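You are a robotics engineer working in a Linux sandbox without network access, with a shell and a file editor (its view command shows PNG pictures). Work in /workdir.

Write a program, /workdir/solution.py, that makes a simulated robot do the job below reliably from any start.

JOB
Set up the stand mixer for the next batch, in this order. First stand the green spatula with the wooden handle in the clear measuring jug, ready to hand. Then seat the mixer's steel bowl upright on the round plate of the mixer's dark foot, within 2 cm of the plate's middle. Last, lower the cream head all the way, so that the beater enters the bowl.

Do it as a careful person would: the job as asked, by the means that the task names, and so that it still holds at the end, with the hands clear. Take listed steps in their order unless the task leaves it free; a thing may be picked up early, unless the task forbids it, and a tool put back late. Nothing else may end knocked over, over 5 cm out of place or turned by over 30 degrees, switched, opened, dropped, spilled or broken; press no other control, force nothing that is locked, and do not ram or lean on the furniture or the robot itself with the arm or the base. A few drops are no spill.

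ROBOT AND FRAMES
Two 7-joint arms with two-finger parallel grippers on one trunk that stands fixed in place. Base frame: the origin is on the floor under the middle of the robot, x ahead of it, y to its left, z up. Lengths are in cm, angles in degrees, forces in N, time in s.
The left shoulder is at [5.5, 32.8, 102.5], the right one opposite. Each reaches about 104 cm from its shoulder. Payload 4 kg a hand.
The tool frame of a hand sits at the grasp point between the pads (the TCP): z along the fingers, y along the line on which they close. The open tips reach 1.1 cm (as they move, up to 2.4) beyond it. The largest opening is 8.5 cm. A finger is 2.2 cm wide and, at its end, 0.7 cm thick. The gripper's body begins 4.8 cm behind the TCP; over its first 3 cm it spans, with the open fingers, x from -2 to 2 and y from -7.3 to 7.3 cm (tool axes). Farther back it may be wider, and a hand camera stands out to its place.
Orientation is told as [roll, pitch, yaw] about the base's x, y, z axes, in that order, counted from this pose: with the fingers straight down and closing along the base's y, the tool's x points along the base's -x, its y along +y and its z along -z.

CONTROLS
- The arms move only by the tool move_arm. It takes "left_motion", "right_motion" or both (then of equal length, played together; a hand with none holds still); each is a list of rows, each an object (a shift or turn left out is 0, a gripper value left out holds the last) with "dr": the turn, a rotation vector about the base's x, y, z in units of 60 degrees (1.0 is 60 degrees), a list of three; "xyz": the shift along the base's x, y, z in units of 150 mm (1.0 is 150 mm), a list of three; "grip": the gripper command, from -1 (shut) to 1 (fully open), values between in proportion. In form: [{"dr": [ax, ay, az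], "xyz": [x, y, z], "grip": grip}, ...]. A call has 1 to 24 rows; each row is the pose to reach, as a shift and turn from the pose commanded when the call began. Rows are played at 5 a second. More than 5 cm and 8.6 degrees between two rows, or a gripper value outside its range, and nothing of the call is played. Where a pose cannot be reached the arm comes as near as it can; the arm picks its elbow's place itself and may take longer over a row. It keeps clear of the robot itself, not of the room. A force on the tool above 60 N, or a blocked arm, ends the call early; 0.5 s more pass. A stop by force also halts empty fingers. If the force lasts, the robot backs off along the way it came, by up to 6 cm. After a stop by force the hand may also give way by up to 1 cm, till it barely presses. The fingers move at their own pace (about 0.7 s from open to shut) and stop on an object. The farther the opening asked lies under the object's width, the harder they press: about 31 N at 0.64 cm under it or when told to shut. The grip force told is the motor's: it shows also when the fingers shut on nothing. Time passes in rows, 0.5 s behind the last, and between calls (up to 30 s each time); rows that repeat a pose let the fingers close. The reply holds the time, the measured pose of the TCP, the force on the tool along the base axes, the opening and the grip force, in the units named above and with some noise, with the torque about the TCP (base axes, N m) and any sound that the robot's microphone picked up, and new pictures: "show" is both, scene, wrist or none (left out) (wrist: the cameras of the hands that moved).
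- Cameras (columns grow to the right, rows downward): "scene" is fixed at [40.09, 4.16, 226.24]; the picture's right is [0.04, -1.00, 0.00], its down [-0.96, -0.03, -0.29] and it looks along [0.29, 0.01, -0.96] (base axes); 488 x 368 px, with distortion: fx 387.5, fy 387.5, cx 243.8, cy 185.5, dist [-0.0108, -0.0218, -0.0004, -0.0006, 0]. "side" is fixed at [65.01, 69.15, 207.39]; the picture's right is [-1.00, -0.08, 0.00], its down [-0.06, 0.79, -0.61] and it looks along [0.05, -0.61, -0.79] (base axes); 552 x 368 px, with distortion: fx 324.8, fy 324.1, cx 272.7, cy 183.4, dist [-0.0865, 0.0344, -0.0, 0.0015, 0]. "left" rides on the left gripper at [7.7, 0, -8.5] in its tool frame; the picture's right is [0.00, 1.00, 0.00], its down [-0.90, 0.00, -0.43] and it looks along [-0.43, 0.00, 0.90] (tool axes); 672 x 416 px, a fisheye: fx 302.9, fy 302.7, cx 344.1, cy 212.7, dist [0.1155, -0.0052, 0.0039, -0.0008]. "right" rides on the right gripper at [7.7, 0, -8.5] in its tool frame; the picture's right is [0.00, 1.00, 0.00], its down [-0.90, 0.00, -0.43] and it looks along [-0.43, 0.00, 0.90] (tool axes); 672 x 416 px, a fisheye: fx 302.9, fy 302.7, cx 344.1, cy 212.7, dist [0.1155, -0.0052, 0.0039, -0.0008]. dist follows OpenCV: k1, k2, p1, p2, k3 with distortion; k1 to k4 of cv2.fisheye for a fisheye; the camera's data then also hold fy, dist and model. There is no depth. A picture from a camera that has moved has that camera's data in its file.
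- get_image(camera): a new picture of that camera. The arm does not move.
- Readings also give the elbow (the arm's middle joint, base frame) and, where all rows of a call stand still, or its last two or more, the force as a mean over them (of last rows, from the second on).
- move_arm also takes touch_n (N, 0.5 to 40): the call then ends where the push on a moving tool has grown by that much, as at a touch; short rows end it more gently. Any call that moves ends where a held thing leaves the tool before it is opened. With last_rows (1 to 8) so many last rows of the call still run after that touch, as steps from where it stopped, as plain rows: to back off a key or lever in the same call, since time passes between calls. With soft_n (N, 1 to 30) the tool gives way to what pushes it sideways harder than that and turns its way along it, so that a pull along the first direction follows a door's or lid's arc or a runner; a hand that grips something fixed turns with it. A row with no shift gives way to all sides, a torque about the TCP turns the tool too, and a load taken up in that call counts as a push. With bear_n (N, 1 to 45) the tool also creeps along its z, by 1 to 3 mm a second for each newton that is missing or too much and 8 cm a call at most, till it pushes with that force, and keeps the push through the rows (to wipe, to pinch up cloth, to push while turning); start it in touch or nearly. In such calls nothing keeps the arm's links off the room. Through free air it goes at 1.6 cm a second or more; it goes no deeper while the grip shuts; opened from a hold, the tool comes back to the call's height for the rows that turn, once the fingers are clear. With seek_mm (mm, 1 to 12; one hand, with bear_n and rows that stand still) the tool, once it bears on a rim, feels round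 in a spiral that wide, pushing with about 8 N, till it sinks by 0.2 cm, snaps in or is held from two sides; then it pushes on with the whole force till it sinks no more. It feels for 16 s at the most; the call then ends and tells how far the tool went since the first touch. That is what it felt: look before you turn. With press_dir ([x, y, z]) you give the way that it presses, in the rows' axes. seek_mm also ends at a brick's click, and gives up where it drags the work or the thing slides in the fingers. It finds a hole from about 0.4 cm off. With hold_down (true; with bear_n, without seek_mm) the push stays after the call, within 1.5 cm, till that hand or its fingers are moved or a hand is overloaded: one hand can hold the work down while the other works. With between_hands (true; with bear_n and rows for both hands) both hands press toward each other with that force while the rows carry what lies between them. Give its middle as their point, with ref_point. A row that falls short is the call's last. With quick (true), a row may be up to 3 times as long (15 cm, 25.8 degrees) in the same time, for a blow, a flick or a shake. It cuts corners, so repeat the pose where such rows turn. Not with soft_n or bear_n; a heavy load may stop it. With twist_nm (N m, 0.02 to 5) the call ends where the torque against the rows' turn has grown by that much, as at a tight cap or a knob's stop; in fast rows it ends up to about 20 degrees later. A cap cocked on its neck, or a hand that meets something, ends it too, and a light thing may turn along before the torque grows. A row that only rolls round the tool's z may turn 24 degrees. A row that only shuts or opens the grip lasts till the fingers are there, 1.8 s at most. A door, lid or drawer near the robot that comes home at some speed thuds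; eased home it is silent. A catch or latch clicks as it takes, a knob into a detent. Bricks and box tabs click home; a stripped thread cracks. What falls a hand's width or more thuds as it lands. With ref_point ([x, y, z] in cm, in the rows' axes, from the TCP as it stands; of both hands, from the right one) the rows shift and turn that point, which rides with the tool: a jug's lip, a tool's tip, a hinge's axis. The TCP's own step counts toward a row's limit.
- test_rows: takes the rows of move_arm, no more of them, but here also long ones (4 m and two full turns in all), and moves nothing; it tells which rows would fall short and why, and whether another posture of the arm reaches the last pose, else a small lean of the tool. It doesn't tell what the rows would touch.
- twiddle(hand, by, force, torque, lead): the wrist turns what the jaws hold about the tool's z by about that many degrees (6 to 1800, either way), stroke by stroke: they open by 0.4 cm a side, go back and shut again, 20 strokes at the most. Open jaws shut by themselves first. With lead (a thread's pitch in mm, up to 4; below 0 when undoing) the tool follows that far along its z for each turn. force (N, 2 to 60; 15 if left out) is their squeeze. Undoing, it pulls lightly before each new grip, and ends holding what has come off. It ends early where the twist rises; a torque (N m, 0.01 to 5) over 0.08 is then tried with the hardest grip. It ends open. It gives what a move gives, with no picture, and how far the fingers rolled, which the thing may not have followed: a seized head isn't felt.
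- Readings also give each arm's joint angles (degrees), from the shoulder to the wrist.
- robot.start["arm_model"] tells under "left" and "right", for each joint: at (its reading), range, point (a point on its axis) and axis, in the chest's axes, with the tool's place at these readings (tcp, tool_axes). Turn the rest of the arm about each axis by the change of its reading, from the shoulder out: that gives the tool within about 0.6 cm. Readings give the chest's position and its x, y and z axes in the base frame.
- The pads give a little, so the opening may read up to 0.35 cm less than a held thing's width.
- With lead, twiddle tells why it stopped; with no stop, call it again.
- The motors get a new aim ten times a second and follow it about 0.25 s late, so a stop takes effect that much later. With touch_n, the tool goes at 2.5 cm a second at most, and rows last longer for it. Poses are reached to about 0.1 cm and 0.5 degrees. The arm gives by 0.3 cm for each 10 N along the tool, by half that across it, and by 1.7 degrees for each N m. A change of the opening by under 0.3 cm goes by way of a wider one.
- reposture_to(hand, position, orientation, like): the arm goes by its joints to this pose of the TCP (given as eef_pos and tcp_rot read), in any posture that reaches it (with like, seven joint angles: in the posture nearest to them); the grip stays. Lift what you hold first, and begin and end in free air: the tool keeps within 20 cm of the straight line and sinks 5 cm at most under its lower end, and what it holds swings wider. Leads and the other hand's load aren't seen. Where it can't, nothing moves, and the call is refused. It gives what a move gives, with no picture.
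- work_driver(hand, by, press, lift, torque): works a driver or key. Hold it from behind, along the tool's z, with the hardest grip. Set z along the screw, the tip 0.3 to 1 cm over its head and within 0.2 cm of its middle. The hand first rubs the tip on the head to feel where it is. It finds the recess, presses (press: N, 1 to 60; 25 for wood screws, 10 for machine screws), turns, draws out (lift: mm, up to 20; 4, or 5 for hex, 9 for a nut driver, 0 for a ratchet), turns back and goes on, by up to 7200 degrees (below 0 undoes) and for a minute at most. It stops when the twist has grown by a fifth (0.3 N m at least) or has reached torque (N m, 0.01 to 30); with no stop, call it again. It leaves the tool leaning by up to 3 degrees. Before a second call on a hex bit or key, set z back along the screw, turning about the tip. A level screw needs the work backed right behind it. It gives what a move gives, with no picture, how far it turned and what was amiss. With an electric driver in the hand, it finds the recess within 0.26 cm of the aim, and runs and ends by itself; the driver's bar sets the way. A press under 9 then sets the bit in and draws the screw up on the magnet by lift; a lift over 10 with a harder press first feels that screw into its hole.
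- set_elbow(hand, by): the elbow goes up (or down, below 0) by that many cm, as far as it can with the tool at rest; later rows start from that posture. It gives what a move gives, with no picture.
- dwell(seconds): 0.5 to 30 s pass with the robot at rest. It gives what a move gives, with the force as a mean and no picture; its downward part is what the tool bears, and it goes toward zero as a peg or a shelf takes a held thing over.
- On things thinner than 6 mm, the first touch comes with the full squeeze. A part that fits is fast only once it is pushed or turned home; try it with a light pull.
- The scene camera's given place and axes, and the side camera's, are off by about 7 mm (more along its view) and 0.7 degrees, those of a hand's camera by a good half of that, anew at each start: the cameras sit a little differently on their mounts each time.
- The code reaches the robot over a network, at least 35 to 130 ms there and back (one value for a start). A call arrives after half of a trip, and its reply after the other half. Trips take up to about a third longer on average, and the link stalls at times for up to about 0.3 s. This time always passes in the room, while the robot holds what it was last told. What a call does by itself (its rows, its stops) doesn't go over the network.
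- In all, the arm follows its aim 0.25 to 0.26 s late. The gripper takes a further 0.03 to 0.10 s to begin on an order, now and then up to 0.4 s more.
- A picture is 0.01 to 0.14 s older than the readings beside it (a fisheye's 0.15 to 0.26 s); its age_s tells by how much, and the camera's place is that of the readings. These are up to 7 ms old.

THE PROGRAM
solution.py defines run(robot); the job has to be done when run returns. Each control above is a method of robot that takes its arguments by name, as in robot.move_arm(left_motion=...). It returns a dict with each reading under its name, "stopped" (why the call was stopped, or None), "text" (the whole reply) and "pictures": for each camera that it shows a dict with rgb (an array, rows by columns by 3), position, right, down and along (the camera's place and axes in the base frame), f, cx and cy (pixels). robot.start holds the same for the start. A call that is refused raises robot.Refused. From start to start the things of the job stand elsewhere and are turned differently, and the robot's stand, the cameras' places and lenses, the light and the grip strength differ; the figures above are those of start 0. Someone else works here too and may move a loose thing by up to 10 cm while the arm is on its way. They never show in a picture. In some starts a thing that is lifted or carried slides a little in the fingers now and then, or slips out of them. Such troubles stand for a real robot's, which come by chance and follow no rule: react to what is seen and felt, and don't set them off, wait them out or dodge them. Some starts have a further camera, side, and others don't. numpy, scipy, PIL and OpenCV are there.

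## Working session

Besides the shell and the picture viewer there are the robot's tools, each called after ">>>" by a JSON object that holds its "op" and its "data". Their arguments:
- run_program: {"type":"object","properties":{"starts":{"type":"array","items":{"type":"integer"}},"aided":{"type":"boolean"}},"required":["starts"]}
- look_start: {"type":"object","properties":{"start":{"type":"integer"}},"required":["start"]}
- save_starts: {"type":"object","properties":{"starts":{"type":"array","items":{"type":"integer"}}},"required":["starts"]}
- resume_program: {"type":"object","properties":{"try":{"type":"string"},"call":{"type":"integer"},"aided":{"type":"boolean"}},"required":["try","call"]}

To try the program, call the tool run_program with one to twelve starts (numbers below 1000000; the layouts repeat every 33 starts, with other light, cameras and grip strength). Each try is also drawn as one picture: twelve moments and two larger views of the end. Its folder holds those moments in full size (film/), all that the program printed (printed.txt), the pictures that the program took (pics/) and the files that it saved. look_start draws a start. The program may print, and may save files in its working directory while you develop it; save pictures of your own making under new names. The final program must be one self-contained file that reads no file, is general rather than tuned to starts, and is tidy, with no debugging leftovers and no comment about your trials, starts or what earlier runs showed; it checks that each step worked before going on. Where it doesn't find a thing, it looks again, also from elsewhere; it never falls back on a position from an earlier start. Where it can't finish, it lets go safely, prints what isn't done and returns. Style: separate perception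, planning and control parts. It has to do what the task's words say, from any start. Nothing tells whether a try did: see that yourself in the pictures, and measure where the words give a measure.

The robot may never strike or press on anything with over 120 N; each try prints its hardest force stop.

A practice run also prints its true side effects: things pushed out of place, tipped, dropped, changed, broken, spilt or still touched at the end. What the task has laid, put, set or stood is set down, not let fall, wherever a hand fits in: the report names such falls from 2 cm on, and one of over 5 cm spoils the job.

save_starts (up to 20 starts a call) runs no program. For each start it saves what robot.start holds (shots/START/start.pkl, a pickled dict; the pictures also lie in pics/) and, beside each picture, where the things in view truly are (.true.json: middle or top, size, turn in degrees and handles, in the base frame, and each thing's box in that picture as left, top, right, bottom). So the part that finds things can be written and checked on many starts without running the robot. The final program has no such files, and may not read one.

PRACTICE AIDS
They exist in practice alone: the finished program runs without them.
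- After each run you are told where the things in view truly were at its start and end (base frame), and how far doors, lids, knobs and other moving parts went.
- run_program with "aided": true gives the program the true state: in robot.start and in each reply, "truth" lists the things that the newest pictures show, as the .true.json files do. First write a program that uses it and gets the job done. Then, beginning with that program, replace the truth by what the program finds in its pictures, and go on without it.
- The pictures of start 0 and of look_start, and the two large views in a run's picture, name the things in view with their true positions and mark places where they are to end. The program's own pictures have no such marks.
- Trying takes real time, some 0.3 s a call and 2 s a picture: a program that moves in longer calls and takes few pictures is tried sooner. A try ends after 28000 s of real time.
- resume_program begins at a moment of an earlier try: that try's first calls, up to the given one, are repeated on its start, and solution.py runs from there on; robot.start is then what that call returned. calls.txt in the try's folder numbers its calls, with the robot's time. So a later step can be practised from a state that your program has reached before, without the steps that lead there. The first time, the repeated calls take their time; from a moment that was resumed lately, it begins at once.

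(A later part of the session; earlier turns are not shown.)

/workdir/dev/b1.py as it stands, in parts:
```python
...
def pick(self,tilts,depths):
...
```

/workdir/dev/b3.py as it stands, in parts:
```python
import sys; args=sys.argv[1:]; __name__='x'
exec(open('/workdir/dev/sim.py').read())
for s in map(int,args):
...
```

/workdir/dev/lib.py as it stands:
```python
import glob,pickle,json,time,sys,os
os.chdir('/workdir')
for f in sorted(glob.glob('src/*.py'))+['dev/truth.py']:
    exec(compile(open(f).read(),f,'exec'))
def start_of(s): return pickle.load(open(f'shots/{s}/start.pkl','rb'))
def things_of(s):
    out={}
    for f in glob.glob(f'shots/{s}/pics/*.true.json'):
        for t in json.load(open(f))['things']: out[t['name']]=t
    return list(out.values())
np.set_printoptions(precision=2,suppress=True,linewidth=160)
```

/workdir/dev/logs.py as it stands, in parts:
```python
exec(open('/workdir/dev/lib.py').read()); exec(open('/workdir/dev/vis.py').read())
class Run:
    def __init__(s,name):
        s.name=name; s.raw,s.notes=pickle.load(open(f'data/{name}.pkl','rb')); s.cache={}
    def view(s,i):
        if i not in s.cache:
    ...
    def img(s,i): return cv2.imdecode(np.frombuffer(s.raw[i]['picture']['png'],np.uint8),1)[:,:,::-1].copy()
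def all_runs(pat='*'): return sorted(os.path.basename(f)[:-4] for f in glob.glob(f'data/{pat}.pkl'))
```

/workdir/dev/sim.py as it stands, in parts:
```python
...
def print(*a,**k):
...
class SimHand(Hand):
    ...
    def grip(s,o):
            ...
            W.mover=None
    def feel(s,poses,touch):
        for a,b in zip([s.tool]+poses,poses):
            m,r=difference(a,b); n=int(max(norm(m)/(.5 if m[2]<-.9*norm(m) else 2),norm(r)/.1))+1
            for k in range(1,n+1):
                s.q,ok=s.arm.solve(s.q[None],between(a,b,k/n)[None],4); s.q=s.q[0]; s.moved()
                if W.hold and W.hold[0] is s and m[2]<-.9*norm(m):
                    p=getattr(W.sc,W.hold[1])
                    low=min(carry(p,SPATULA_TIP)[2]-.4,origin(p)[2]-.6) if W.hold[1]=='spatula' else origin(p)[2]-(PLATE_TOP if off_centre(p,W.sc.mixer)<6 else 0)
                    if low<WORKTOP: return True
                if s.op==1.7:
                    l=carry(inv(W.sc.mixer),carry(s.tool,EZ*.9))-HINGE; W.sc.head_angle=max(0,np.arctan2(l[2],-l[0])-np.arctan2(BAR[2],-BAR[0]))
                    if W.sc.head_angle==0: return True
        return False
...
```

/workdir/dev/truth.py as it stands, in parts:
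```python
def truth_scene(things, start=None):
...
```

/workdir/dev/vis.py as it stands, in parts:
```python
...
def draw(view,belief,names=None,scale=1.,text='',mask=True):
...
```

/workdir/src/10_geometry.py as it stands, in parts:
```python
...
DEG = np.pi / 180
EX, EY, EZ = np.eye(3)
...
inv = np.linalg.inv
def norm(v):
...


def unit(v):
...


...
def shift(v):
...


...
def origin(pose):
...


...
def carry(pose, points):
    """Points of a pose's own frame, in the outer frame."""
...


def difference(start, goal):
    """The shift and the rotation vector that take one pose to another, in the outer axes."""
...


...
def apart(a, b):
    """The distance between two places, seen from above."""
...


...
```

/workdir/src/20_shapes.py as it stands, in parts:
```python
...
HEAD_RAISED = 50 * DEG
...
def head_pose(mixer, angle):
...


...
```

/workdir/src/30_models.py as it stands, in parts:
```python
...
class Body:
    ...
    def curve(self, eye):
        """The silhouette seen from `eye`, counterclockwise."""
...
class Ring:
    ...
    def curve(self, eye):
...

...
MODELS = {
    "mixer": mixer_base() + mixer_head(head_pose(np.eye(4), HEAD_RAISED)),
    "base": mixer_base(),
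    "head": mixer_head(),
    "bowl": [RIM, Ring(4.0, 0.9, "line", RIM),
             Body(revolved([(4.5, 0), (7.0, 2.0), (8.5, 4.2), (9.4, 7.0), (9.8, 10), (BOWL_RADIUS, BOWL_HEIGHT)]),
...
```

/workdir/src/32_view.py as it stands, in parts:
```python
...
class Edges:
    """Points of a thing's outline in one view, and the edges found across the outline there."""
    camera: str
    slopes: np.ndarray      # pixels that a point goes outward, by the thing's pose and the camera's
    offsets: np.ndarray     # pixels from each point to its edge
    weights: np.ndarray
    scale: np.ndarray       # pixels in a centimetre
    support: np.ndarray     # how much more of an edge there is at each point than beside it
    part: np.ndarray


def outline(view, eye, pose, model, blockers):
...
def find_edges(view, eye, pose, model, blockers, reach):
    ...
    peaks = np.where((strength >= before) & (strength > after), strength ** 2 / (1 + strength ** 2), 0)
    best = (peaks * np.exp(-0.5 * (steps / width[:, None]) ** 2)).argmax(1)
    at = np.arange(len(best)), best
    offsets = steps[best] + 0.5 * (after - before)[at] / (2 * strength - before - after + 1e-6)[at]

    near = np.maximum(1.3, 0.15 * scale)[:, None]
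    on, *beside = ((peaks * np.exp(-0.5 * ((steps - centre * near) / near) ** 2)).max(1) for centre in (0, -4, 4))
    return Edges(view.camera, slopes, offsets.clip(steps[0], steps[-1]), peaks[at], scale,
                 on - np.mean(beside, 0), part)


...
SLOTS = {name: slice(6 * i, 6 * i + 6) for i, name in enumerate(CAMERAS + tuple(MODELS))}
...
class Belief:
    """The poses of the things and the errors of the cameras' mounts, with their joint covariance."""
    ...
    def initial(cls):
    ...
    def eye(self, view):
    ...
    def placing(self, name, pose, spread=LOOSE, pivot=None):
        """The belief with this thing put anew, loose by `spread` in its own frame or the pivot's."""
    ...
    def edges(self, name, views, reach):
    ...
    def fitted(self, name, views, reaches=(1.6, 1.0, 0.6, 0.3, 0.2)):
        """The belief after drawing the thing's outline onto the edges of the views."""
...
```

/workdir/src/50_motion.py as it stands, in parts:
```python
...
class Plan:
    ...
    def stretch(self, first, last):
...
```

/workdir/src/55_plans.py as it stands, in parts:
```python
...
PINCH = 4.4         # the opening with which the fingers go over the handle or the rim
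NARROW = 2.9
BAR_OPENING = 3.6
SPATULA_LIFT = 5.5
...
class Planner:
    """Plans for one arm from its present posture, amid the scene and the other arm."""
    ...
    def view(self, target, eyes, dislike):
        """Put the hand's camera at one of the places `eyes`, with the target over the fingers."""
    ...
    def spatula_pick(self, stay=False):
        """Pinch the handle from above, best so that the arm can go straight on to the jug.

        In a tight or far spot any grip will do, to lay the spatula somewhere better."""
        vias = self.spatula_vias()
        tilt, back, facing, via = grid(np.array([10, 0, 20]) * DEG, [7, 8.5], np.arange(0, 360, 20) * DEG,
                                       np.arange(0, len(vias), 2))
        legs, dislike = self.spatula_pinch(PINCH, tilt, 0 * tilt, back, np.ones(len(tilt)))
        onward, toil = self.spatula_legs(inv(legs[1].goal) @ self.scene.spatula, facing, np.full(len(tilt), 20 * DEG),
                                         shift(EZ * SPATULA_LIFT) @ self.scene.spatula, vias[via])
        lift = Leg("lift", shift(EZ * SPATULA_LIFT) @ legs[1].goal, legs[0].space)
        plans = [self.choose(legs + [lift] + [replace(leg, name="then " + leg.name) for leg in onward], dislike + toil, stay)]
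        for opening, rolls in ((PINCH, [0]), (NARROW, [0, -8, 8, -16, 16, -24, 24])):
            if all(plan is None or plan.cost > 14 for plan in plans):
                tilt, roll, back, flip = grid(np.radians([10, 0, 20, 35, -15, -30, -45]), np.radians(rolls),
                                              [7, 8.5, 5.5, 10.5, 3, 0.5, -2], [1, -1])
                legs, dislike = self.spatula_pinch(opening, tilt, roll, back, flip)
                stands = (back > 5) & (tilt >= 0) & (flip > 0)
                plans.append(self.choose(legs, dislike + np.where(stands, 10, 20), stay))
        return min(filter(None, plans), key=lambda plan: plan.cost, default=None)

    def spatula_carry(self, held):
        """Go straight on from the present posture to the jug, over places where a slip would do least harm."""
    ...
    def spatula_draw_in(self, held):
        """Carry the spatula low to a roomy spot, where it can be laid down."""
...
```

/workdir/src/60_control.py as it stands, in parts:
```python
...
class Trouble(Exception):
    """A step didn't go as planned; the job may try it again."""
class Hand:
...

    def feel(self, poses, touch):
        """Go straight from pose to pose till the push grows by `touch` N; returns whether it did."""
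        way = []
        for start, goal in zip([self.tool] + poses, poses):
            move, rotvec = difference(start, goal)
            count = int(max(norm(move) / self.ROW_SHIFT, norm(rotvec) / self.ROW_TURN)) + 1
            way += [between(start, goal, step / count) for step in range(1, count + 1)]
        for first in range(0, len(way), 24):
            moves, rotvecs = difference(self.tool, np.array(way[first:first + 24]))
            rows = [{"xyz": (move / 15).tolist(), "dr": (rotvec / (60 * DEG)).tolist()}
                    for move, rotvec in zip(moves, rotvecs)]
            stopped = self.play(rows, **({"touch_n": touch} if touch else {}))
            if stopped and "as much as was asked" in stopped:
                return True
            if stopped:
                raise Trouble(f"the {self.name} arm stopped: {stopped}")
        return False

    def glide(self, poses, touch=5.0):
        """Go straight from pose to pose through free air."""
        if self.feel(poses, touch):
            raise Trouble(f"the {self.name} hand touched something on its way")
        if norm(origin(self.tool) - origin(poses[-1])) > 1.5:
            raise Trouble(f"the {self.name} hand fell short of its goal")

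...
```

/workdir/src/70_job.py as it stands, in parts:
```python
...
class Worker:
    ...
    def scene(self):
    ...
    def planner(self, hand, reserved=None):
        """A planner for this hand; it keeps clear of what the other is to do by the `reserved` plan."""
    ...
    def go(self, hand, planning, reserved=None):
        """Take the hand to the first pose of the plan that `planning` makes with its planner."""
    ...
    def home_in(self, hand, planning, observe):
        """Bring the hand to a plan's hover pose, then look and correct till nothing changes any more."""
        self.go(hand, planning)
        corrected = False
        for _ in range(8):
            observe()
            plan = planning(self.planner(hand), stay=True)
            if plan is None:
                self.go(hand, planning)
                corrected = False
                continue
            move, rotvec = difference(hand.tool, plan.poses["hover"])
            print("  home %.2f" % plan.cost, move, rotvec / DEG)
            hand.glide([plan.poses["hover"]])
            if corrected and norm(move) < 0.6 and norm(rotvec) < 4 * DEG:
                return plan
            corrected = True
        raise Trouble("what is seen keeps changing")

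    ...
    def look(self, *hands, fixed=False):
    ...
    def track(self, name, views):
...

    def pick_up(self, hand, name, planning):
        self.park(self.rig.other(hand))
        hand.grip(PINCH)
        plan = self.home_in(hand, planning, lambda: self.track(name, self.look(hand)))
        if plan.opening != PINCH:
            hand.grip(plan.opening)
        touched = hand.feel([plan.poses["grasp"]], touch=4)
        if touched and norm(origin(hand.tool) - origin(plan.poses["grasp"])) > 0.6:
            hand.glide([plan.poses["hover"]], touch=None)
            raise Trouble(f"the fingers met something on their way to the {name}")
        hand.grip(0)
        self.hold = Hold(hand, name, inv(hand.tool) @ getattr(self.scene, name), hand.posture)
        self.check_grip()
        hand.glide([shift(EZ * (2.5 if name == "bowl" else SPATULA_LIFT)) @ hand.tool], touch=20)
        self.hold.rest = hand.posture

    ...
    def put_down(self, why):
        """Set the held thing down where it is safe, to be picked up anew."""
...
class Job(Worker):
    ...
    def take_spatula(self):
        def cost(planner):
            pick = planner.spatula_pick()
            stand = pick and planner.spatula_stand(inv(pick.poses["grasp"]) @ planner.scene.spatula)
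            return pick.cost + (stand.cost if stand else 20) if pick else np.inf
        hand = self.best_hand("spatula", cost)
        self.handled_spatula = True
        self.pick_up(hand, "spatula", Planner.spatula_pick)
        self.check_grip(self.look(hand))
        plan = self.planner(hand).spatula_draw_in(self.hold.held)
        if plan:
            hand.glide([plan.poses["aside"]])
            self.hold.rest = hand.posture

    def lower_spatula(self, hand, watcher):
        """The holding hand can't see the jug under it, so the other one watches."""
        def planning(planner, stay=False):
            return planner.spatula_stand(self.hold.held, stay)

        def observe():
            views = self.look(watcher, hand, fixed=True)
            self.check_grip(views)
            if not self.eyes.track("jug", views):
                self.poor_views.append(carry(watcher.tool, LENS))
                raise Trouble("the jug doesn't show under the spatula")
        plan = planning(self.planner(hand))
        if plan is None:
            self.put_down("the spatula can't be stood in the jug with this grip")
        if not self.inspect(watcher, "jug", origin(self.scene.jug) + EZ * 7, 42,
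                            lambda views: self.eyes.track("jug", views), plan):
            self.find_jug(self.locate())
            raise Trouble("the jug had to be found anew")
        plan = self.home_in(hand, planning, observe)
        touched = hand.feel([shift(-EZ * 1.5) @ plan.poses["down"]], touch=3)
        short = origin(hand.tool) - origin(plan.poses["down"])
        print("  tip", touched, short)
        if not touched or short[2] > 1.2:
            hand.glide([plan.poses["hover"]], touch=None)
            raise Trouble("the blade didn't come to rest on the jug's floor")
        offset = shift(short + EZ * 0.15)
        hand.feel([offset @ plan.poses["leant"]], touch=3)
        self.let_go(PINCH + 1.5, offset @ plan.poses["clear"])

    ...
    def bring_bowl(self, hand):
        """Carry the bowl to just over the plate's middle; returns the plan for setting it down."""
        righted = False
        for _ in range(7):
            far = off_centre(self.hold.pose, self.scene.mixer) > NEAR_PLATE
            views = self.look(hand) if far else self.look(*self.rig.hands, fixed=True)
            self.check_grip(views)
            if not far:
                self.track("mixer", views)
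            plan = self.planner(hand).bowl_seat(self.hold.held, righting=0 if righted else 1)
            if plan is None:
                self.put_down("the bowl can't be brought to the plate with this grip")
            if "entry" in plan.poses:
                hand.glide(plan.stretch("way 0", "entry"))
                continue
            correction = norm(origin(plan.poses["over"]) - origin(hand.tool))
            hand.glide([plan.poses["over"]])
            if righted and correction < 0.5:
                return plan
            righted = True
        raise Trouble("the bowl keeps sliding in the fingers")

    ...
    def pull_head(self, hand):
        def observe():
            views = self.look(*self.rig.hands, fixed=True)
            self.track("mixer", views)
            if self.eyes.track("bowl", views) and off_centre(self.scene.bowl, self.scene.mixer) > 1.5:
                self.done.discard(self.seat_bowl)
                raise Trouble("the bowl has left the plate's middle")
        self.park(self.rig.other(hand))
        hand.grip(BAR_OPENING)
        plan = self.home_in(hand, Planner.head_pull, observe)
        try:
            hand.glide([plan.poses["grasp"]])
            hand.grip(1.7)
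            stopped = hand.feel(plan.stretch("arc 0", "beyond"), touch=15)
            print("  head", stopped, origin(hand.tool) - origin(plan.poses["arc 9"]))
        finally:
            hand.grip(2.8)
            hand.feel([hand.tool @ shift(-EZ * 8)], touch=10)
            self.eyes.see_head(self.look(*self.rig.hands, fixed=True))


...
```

```bash
cd /workdir; python3 - <<'EOF'
p='src/55_plans.py'; s=open(p).read()
s=s.replace("plan.cost > 14 for","plan.cost > 16 for").replace("np.where(stands, 10, 20)","np.where(stands, 13, 23)")
open(p,'w').write(s)
p='src/70_job.py'; s=open(p).read()
s=s.replace('["hover"]','["above"]')
s=s.replace('''        """Bring the hand to a plan's hover pose, then look and correct till nothing changes any more."""
        self.go(hand, planning)
''','''        """Look and correct the hand's pose above its work till nothing changes any more; returns the plan."""
''')
s=s.replace('''        hand.grip(PINCH)
        plan = self.home_in(''','''        hand.grip(PINCH)
        self.go(hand, planning)
        plan = self.home_in(''')
s=s.replace('''        hand.grip(BAR_OPENING)
        plan =''','''        hand.grip(BAR_OPENING)
        self.go(hand, Planner.head_pull)
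        plan =''')
s=s.replace('''            return pick.cost + (stand.cost if stand else 20) if pick else np.inf''','''            return pick.cost + (0 if stand else 10) if pick else np.inf''')
s=s.replace('''        plan = self.planner(hand).spatula_draw_in(self.hold.held)
        if plan:
            hand.glide([plan.poses["aside"]])
            self.hold.rest = hand.posture

''','''
    def lay_spatula_aside(self, hand):
        plan = self.planner(hand).spatula_draw_in(self.hold.held)
        if plan:
            hand.glide([plan.poses["aside"]])
            self.hold.rest = hand.posture
        self.put_down("the spatula can't be stood in the jug with this grip")

''')
s=s.replace('''        plan = planning(self.planner(hand))
        if plan is None:
            self.put_down("the spatula can't be stood in the jug with this grip")
''','''        plan = self.planner(hand).spatula_carry(self.hold.held) or planning(self.planner(hand))
        if plan is None:
            self.lay_spatula_aside(hand)
''')
s=s.replace('''        plan = self.home_in(hand, planning, observe)
        touched = hand.feel([shift(-EZ * 1.5) @ plan.poses["down"]], touch=3)''','''        plan = self.planner(hand).spatula_carry(self.hold.held)
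        if plan:
            hand.glide(plan.stretch("way 0", "above"), touch=None)
        else:
            self.go(hand, planning)
        plan = self.home_in(hand, planning, observe)
        jug = origin(self.scene.jug)
        touched = hand.feel([shift(-EZ * 1.5) @ plan.poses["down"]], touch=3)''')
s=s.replace('''        if not touched or short[2] > 1.2:
            hand.glide([plan.poses["above"]], touch=None)
            raise Trouble("the blade didn't''','''        self.eyes.track("jug", self.look(watcher, fixed=True))
        if not touched or short[2] > 1.2 or apart(origin(self.scene.jug), jug) > 1.5:
            hand.glide([plan.poses["above"]], touch=None)
            raise Trouble("the blade didn't''')
s=s.replace('''                hand.glide(plan.stretch("way 0", "entry"))''','''                hand.glide(plan.stretch("way 0", "entry"), touch=None, pace=0.5)''')
open(p,'w').write(s)
p='src/60_control.py'; s=open(p).read()
s=s.replace('def feel(self, poses, touch):','def feel(self, poses, touch, pace=1.0):').replace("count = int(max(norm(move) / self.ROW_SHIFT, norm(rotvec) / self.ROW_TURN)) + 1","count = int(max(norm(move) / self.ROW_SHIFT, norm(rotvec) / self.ROW_TURN) / pace) + 1")
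s=s.replace('def glide(self, poses, touch=5.0):','def glide(self, poses, touch=5.0, pace=1.0):').replace('if self.feel(poses, touch):','if self.feel(poses, touch, pace):')
open(p,'w').write(s)
p='dev/sim.py'; s=open(p).read()
s=s.replace('def feel(s,poses,touch):','def feel(s,poses,touch,pace=1):')
open(p,'w').write(s)
EOF
cat > /tmp/a.py <<'EOF'
exec(open('/workdir/dev/logs.py').read())
r=Run('011_start19')
idx=[i for i,v in enumerate(r.raw) if 335<v['clock']<400 and v['camera']=='left']
print([(i,round(r.raw[i]['clock'])) for i in idx])
cv2.imwrite('dev/t.png',tiles([r.img(i)[::-1,::-1].copy() if 0 else r.img(i) for i in idx[:4]],2))
EOF
python3 /tmp/a.py; sed -n 232,246p runs/011_start19/calls.txt | tr '\n' ';'; grep -n "def grid" -A8 dev/cam.py
```

```text
[(72, 335), (76, 349), (80, 351), (84, 362), (88, 369), (92, 378), (96, 380)]
232 349.8 s get_image;233 350.8 s move_arm;234 350.9 s get_image;235 351.0 s get_image;236 351.3 s get_image;237 351.4 s get_image;238 352.3 s move_arm;239 356.4 s move_arm;240 357.4 s move_arm;241 361.9 s move_arm;242 362.0 s get_image;243 362.1 s get_image;244 362.2 s get_image;245 362.3 s get_image;246 364.8 s reposture_to;24:def grid(ims,cols):
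25-    H=max(i.shape[0] for i in ims);W=max(i.shape[1] for i in ims)
26-    ims=[np.pad(i,((0,H-i.shape[0]+2),(0,W-i.shape[1]+2),(0,0))) for i in ims]
27-    while len(ims)%cols: ims.append(np.zeros_like(ims[0]))
28-    return np.vstack([np.hstack(ims[i:i+cols]) for i in range(0,len(ims),cols)])
```

View /workdir/dev/t.png

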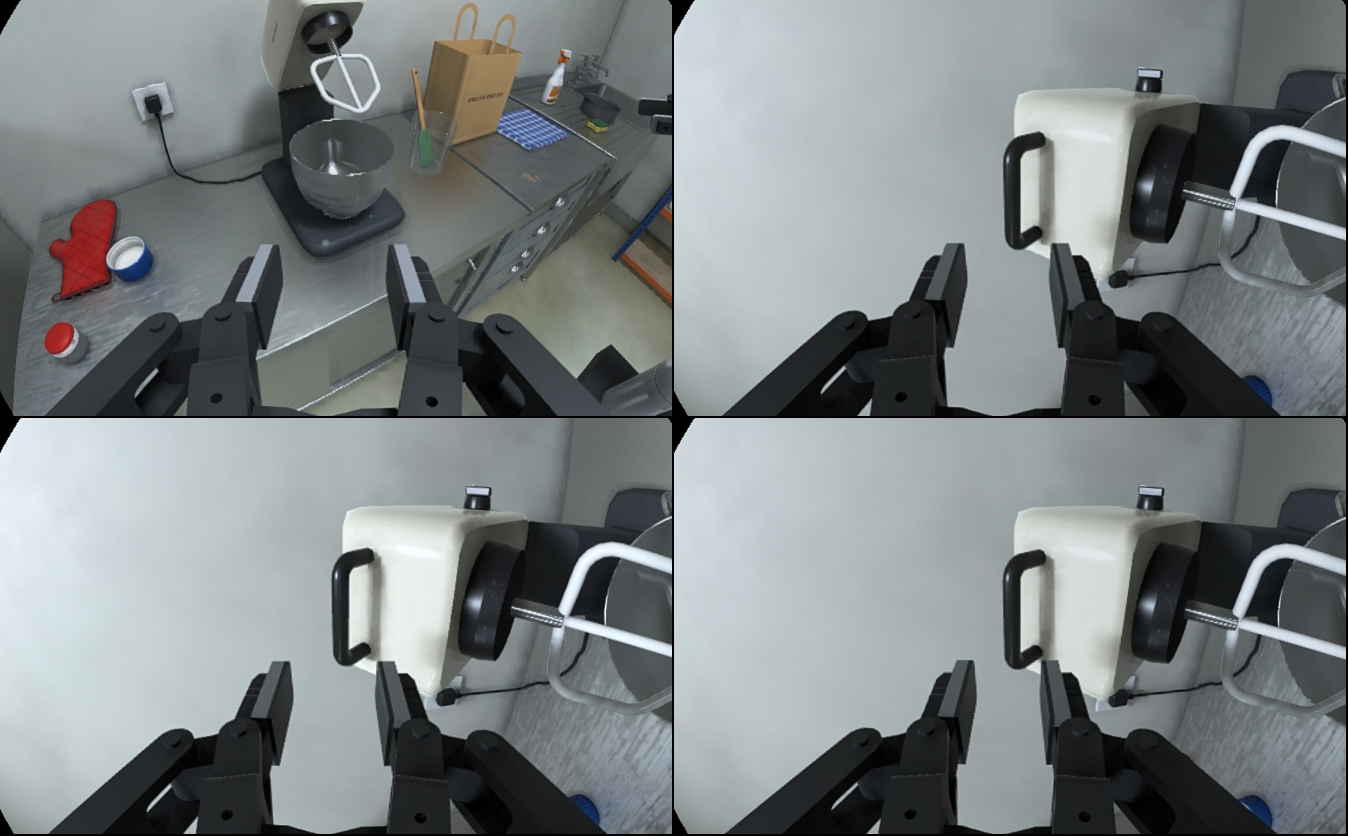

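```bash
cd /workdir; python3 - <<'EOF'
p='src/70_job.py'; s=open(p).read()
s=s.replace('''        if plan.opening != PINCH:
            hand.grip(plan.opening)
        touched = hand.feel([plan.poses["grasp"]], touch=4)
        if touched and norm(origin(hand.tool) - origin(plan.poses["grasp"])) > 0.6:
            hand.glide([plan.poses["above"]], touch=None)
            raise Trouble(f"the fingers met something on their way to the {name}")
        hand.grip(0)
''','''        self.reach_around(hand, name, plan)
        hand.grip(0)
''')
s=s.replace('''    def pick_up(self,''','''    @staticmethod
    def reach_around(hand, name, plan):
        if abs(plan.opening - hand.opening) > 0.4:
            hand.grip(plan.opening)
        touched = hand.feel([plan.poses["grasp"]], touch=4)
        if touched and norm(origin(hand.tool) - origin(plan.poses["grasp"])) > 0.6:
            hand.glide([plan.poses["above"]], touch=None)
            raise Trouble(f"the fingers met something on their way to the {name}")

    def pick_up(self,''')
s=s.replace('''        try:
            hand.glide([plan.poses["grasp"]])
            hand.grip(1.7)''','''        self.reach_around(hand, "head's bar", plan)
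        try:
            hand.grip(1.7)''')
open(p,'w').write(s)
EOF
sed -i 's/^BAR_OPENING = 3.6/BAR_OPENING = 3.3/' src/55_plans.py
cat > /tmp/a.py <<'EOF'
exec(open('/workdir/dev/logs.py').read())
r=Run(sys.argv[1])
for what,vs,truth,kw in r.notes: print(what,[(i,r.raw[i]['camera']) for i in vs])
EOF
python3 /tmp/a.py 011_start9 | tr -d "'"; cat > dev/o1.py <<'EOF'
exec(open('/workdir/dev/logs.py').read())
def T(r,i): return truth_scene(list(r.raw[i]['truth'].values()))
r=Run(sys.argv[1]); ims=[]
for i in map(int,sys.argv[3:]):
    sc=T(r,i); b=Belief.initial(); v=r.view(i)
    for n in ('mixer','bowl','jug','spatula'):
        if getattr(sc,n) is not None: b=b.placing(n,getattr(sc,n),np.array([.05,.05,.05,.001,.001,.003]))
    for n in ('mixer','bowl','spatula','jug'):
        if n in b.poses: b=b.fitted(n,[v],(.6,.3,.2))
    ims.append(draw(v,b,scale=float(sys.argv[2]),text=str(i)))
cv2.imwrite('dev/t.png',tiles(ims,2))
EOF
```

```text
focus [(0, scene), (1, right), (2, left), (3, side)]
find mixer [(4, left), (5, right), (6, scene), (7, side)]
find bowl [(4, left), (5, right), (6, scene), (7, side)]
find spatula [(4, left), (5, right), (6, scene), (7, side)]
map_room [(4, left), (5, right), (6, scene), (7, side)]
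jug_places [(4, left), (5, right), (6, scene), (7, side)]
jug_near [(8, right), (9, scene), (10, side)]
track spatula [(11, right)]
track spatula [(12, right)]
in_hand spatula [(13, right)]
track jug [(14, left), (15, scene), (16, side)]
in_hand spatula [(17, left), (18, right), (19, scene), (20, side)]
track jug [(17, left), (18, right), (19, scene), (20, side)]
in_hand spatula [(21, left), (22, right), (23, scene), (24, side)]
track jug [(21, left), (22, right), (23, scene), (24, side)]
spatula_in_jug [(25, left), (26, right), (27, scene), (28, side)]
find mixer [(29, left), (30, right), (31, scene), (32, side)]
find bowl [(29, left), (30, right), (31, scene), (32, side)]
track bowl [(33, right)]
track bowl [(34, right)]
in_hand bowl [(35, right)]
in_hand bowl [(36, left), (37, right), (38, scene), (39, side)]
track mixer [(36, left), (37, right), (38, scene), (39, side)]
in_hand bowl [(40, left), (41, right), (42, scene), (43, side)]
track mixer [(40, left), (41, right), (42, scene), (43, side)]
in_hand bowl [(44, left), (45, right), (46, scene), (47, side)]
track mixer [(44, left), (45, right), (46, scene), (47, side)]
track bowl [(48, left), (49, right), (50, scene), (51, side)]
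find mixer [(52, left), (53, right), (54, scene), (55, side)]
see_head [(52, left), (53, right), (54, scene), (55, side)]
track mixer [(56, left), (57, right), (58, scene), (59, side)]
track bowl [(56, left), (57, right), (58, scene), (59, side)]
track mixer [(60, left), (61, right), (62, scene), (63, side)]
track bowl [(60, left), (61, right), (62, scene), (63, side)]
see_head [(64, left), (65, right), (66, scene), (67, side)]
see_head [(68, left), (69, right), (70, scene), (71, side)]
```

```bash
cd /workdir; python3 dev/o1.py 011_start9 1.3 4 8 14 33 36 37
```

```text
(no output)
```

View /workdir/dev/t.png

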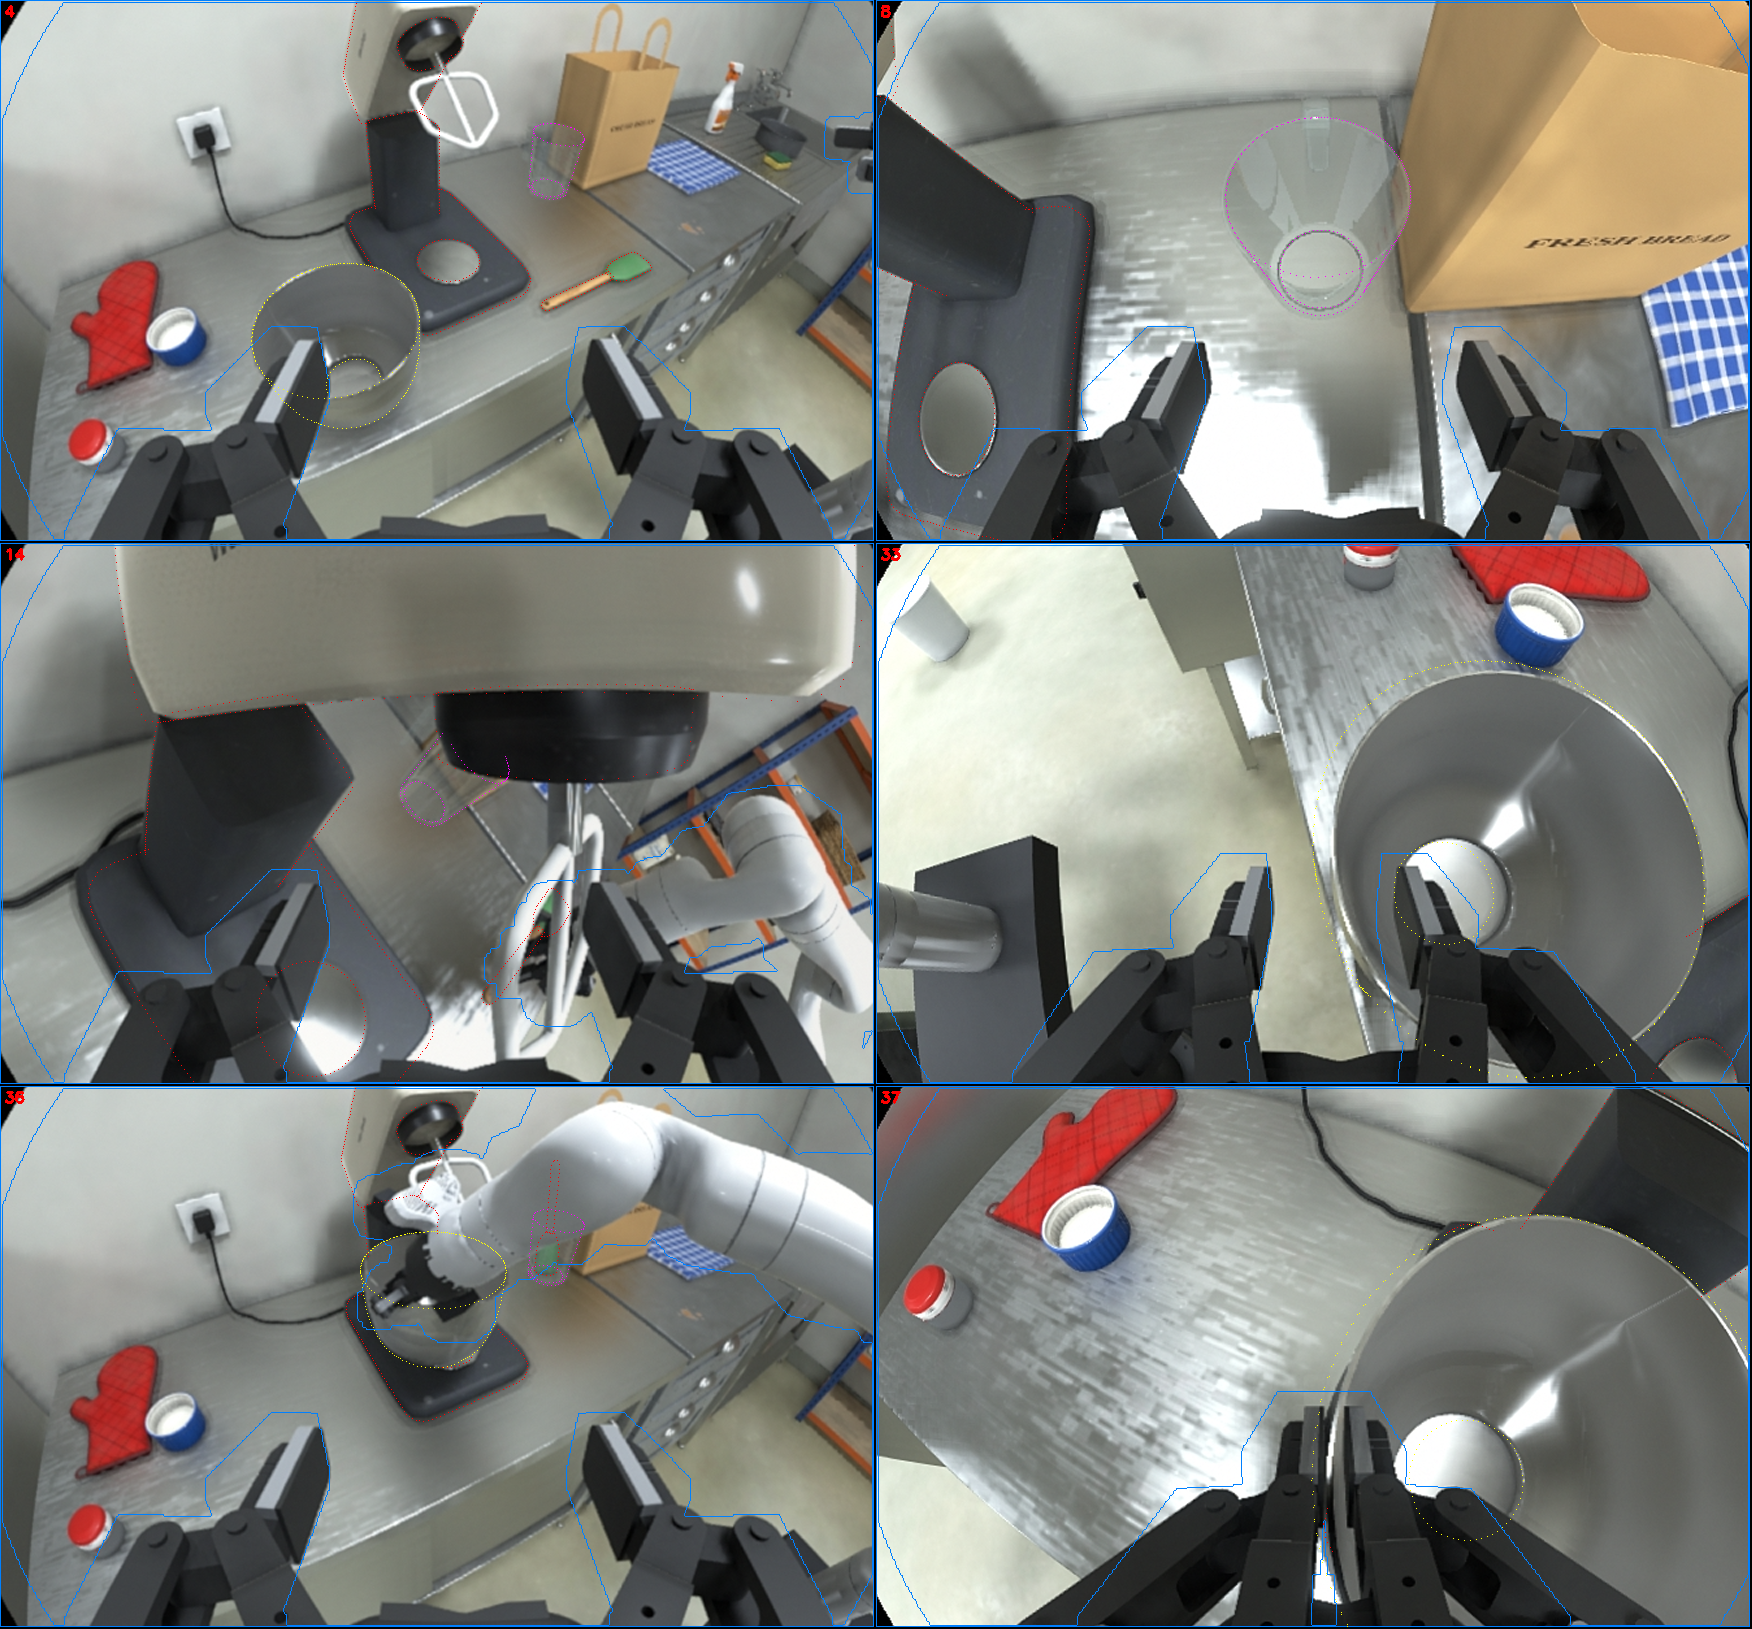

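```bash
cd /workdir; python3 - <<'EOF'
p='src/32_view.py'; s=open(p).read()
s=s.replace("    part: np.ndarray\n","    part: np.ndarray\n    points: np.ndarray\n").replace("on - np.mean(beside, 0), part)","on - np.mean(beside, 0), part, points)")
open(p,'w').write(s)
EOF
cat > dev/cal.py <<'EOF'
exec(open('/workdir/dev/logs.py').read())
def T(r,i): return truth_scene(list(r.raw[i]['truth'].values()))
NAMES=('mixer','bowl','jug','spatula')
PAR=[(n,k,j) for n in NAMES for k in range(len(MODELS[n])) for j in range(5)]
def field(n,k,p):
    m=MODELS[n][k]
    pts=m.points if isinstance(m,Body) else m.curve(None)
    P=head_pose(np.eye(4),HEAD_RAISED) if n=='mixer' and k>2 else np.eye(4)
    pts=carry(inv(P),pts); lo,hi=pts.min(0),pts.max(0); l=carry(inv(P),p); t=(l-lo)/np.maximum(hi-lo,1e-3); u=np.zeros((5,len(p),3))
    u[0,:,0]=1-t[:,0]; u[1,:,0]=t[:,0]; u[2,:,1]=2*t[:,1]-1; u[3,:,2]=1-t[:,2]; u[4,:,2]=t[:,2]
    return u@P[:3,:3].T,lo,hi
H=np.zeros((len(PAR),)*2); G=np.zeros(len(PAR)); RES=[]
for name in all_runs(sys.argv[1]):
    r=Run(name); groups={}
    first=r.notes[1][1]; sc=T(r,first[-1])
    use={n:[] for n in NAMES}
    seen=set()
    for what,vs,truth,kw in r.notes[1:]:
        for i in vs:
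            if i in seen or (r.raw[i]['camera'] in('scene','side') and i not in first): continue
            seen.add(i); s=T(r,i)
            for n in NAMES:
                if getattr(s,n) is None or getattr(sc,n) is None: continue
                if n=='mixer':
                    if s.head_angle>49*DEG and 'bowl' not in what.split()[-1] and apart(origin(s.bowl),origin(sc.bowl))<.1 or (s.head_angle>49*DEG and what=='track mixer' and r.raw[i]['tools'][r.raw[i]['camera']][2,3]>135): use[n].append(i)
                elif norm(origin(getattr(s,n))-origin(getattr(sc,n)))<.06 and not(n=='jug' and origin(s.spatula)[2]>91 and apart(origin(s.spatula),origin(s.jug))<9): use[n].append(i)
    b=Belief.initial()
    for n in NAMES:
        if getattr(sc,n) is not None: b=b.placing(n,getattr(sc,n),np.array([.04,.04,.03,.001,.001,.005]))
    b0=b
    for n in NAMES: use[n]=[i for i in use[n] if n in b.poses][:9]
    for n in NAMES:
        if use[n]: b=b.fitted(n,[r.view(i) for i in use[n]],(1,.6,.3,.2))
    N=len(b.covariance); state=np.zeros(N)
    for k,p in b.poses.items(): d=inv(b0.poses[k])@p; state[SLOTS[k]]=np.r_[difference(np.eye(4),d)]
    rows=[];off=[];w=[]
    for n in NAMES:
        for i in use[n]:
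            for e in b.edges(n,[r.view(i)],.3):
                row=np.zeros((len(e.slopes),N+len(PAR))); row[:,SLOTS[n]],row[:,SLOTS[e.camera]]=e.slopes[:,:6],e.slopes[:,6:]
                for k in np.unique(e.part):
                    h=e.part==k; u=field(n,k,e.points[h])[0]; c=N+PAR.index((n,k,0)); row[h,c:c+5]=(u*e.slopes[h,:3]).sum(-1).T
                rows.append(row); off.append(e.offsets); w.append(e.weights*min(1,60/len(row))/np.hypot(.6,.08*e.scale)**2/(1+(e.offsets/np.maximum(1.5,.35*e.scale))**2))
                RES.append((name,n,i,e.part,e.points,e.offsets/norm(e.slopes[:,:3]),e.weights,e.scale,unit(e.slopes[:,:3]),e.support))
    A=np.vstack(rows);o=np.concatenate(off);w=np.concatenate(w); I=A.T@(A*w[:,None]); g=A.T@(w*o); P=inv(b0.covariance); I[:N,:N]+=P; g[:N]-=P@state
    K=I[N:,:N]@inv(I[:N,:N]); H+=I[N:,N:]-K@I[:N,N:]; G+=g[N:]-K@g[:N]
    print(name,{c:np.r_[state[SLOTS[c]][:3],state[SLOTS[c]][3:]/DEG].round(1).tolist() for c in('left','right')},flush=True)
C=inv(H+np.eye(len(PAR))/.5**2); x=C@G
for j in range(0,len(PAR),5):
    n,k,_=PAR[j]; _,lo,hi=field(n,k,np.zeros((1,3))); print(n,k,'now',np.r_[lo[0],hi[0],hi[1],lo[2],hi[2]],'add',x[j:j+5],'+-',np.sqrt(np.diag(C))[j:j+5])
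pickle.dump(RES,open('/tmp/res.pkl','wb'))
EOF
OMP_NUM_THREADS=1 python3 dev/cal.py '01*'
```

```text
010_start10 {'left': [-0.3, -0.5, 0.8, 0.4, 0.2, 0.1], 'right': [0.0, 0.4, 1.3, -0.0, -0.0, 0.2]}
010_start11 {'left': [0.1, 0.3, 1.0, -0.0, 0.4, -0.1], 'right': [-0.5, 0.5, -0.6, 0.2, 0.3, 0.4]}
010_start12 {'left': [-0.3, -0.0, -0.5, -0.3, -0.1, -0.4], 'right': [0.8, 0.0, -0.4, 0.2, -0.8, -0.4]}
010_start13 {'left': [0.0, 0.4, 1.0, 0.6, 0.4, 0.2], 'right': [-0.2, -0.3, 0.9, -0.2, 0.2, -0.1]}
010_start14 {'left': [0.2, -0.3, -0.1, -0.1, 0.0, 0.5], 'right': [-0.5, 0.4, -0.4, -0.2, 0.4, 0.1]}
010_start7 {'left': [-0.3, -0.2, 1.1, -0.3, 0.0, 0.2], 'right': [-0.1, 0.1, 0.1, 0.0, 0.4, -0.3]}
010_start8 {'left': [-0.3, -0.4, 0.6, -0.4, -0.0, 0.0], 'right': [-0.1, 0.1, 0.6, -0.2, 0.2, 0.1]}
010_start9 {'left': [-0.2, 0.1, -0.1, -0.4, -0.1, 0.1], 'right': [-0.8, -0.9, -1.5, -1.1, 0.0, -0.4]}
011_start10 {'left': [-0.4, -0.7, 0.6, 0.3, 0.2, 0.2], 'right': [0.0, 0.4, 1.3, -0.0, -0.1, 0.2]}
011_start14 {'left': [0.3, -0.1, 0.3, 0.1, -0.1, 0.4], 'right': [-0.6, 0.5, -0.2, -0.1, 0.2, 0.5]}
011_start15 {'left': [0.2, -0.2, -0.1, -0.1, -0.0, 0.1], 'right': [0.2, 0.3, 0.0, -0.2, 0.2, 0.4]}
011_start16 {'left': [-0.3, 0.7, -0.4, 0.6, 0.2, 0.0], 'right': [0.4, 0.0, 0.4, -0.5, 0.2, -0.2]}
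011_start17 {'left': [-0.1, 0.3, 0.7, 0.0, -0.2, 0.0], 'right': [-0.3, -0.3, -0.1, -0.6, 0.3, -0.5]}
011_start18 {'left': [0.1, -0.2, 1.0, -0.0, -0.2, 0.3], 'right': [-0.2, 0.5, 0.0, 0.2, 0.4, 0.5]}
011_start19 {'left': [0.4, -0.0, 0.0, -0.3, 0.3, 0.1], 'right': [0.1, 0.2, 0.2, -0.1, -0.2, -0.4]}
011_start20 {'left': [0.2, -0.3, -0.2, -0.4, -0.2, -0.2], 'right': [0.1, -0.4, 0.2, -0.4, -0.0, 0.2]}
011_start21 {'left': [0.1, -0.2, 0.9, -0.5, 0.2, -0.0], 'right': [0.2, -0.4, 0.1, -0.3, 0.1, -0.8]}
011_start22 {'left': [0.4, -0.1, 0.1, -0.2, 0.5, -0.6], 'right': [-0.2, 0.0, 0.2, -1.0, 0.3, -1.0]}
011_start8 {'left': [-0.1, -0.1, 0.5, -0.2, -0.1, -0.1], 'right': [-0.3, -0.2, 0.3, -0.5, 0.3, 0.1]}
011_start9 {'left': [-0.1, -0.6, -0.8, -1.0, -0.1, -0.1], 'right': [-0.6, -0.9, -1.3, -1.0, -0.1, -0.3]}
mixer 0 now [-11.1  22.4  11.6   0.2   3.7] add [ 0.48  0.87  0.47 -0.07  0.1 ] +- [0.01 0.03 0.01 0.02 0.02]
mixer 1 now [12.5 22.   5.4  1.  22.6] add [ 0.11  0.13 -0.04  0.05  0.21] +- [0.02 0.02 0.01 0.31 0.02]
mixer 2 now [-5.4   5.4   5.4   4.05  4.05] add [-0.1  -0.01  0.04 -0.01  0.  ] +- [0.02 0.02 0.01 0.01 0.5 ]
mixer 3 now [-27.5   2.5   6.2   0.   11.3] add [-0.1  -0.11 -0.01  0.03  0.41] +- [0.03 0.03 0.01 0.02 0.02]
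mixer 4 now [-24.7 -16.1   4.3  -2.2  -0.1] add [-0.2  -0.21 -0.07 -0.12 -0.  ] +- [0.03 0.04 0.02 0.02 0.02]
mixer 5 now [-30.75 -29.65   3.75   5.05   6.15] add [ 0.09 -0.09 -0.01  0.15  0.09] +- [0.06 0.06 0.06 0.04 0.04]
bowl 0 now [-9.9  9.9  9.9 15.  15. ] add [0.06 0.01 0.01 0.11 0.  ] +- [0.02 0.02 0.01 0.02 0.5 ]
bowl 1 now [-4.   4.   4.   0.9  0.9] add [-0.26  0.37  0.3   0.18  0.  ] +- [0.05 0.04 0.03 0.07 0.5 ]
bowl 2 now [-9.9  9.9  9.9  0.  15. ] add [0.07 0.03 0.01 0.21 0.09] +- [0.02 0.02 0.01 0.02 0.02]
jug 0 now [-3.95  3.95  3.95  0.4   0.4 ] add [-0.05  0.09  0.07  0.05  0.  ] +- [0.02 0.02 0.01 0.02 0.5 ]
jug 1 now [-5.75  5.75  5.75 14.5  14.5 ] add [-0.    0.06  0.06  0.05  0.  ] +- [0.02 0.02 0.01 0.02 0.5 ]
jug 2 now [-5.75  5.75  5.75  0.1  14.5 ] add [ 0.06  0.01 -0.03  0.14  0.15] +- [0.01 0.02 0.01 0.02 0.02]
spatula 0 now [ 3.3 13.3  2.7 -0.3  0.3] add [-0.25  0.    0.01  0.22 -0.06] +- [0.02 0.02 0.   0.02 0.02]
spatula 1 now [-13.3    3.3    0.9   -0.45   0.45] add [-0.13 -0.66 -0.01  0.18  0.05] +- [0.02 0.03 0.   0.02 0.02]
```

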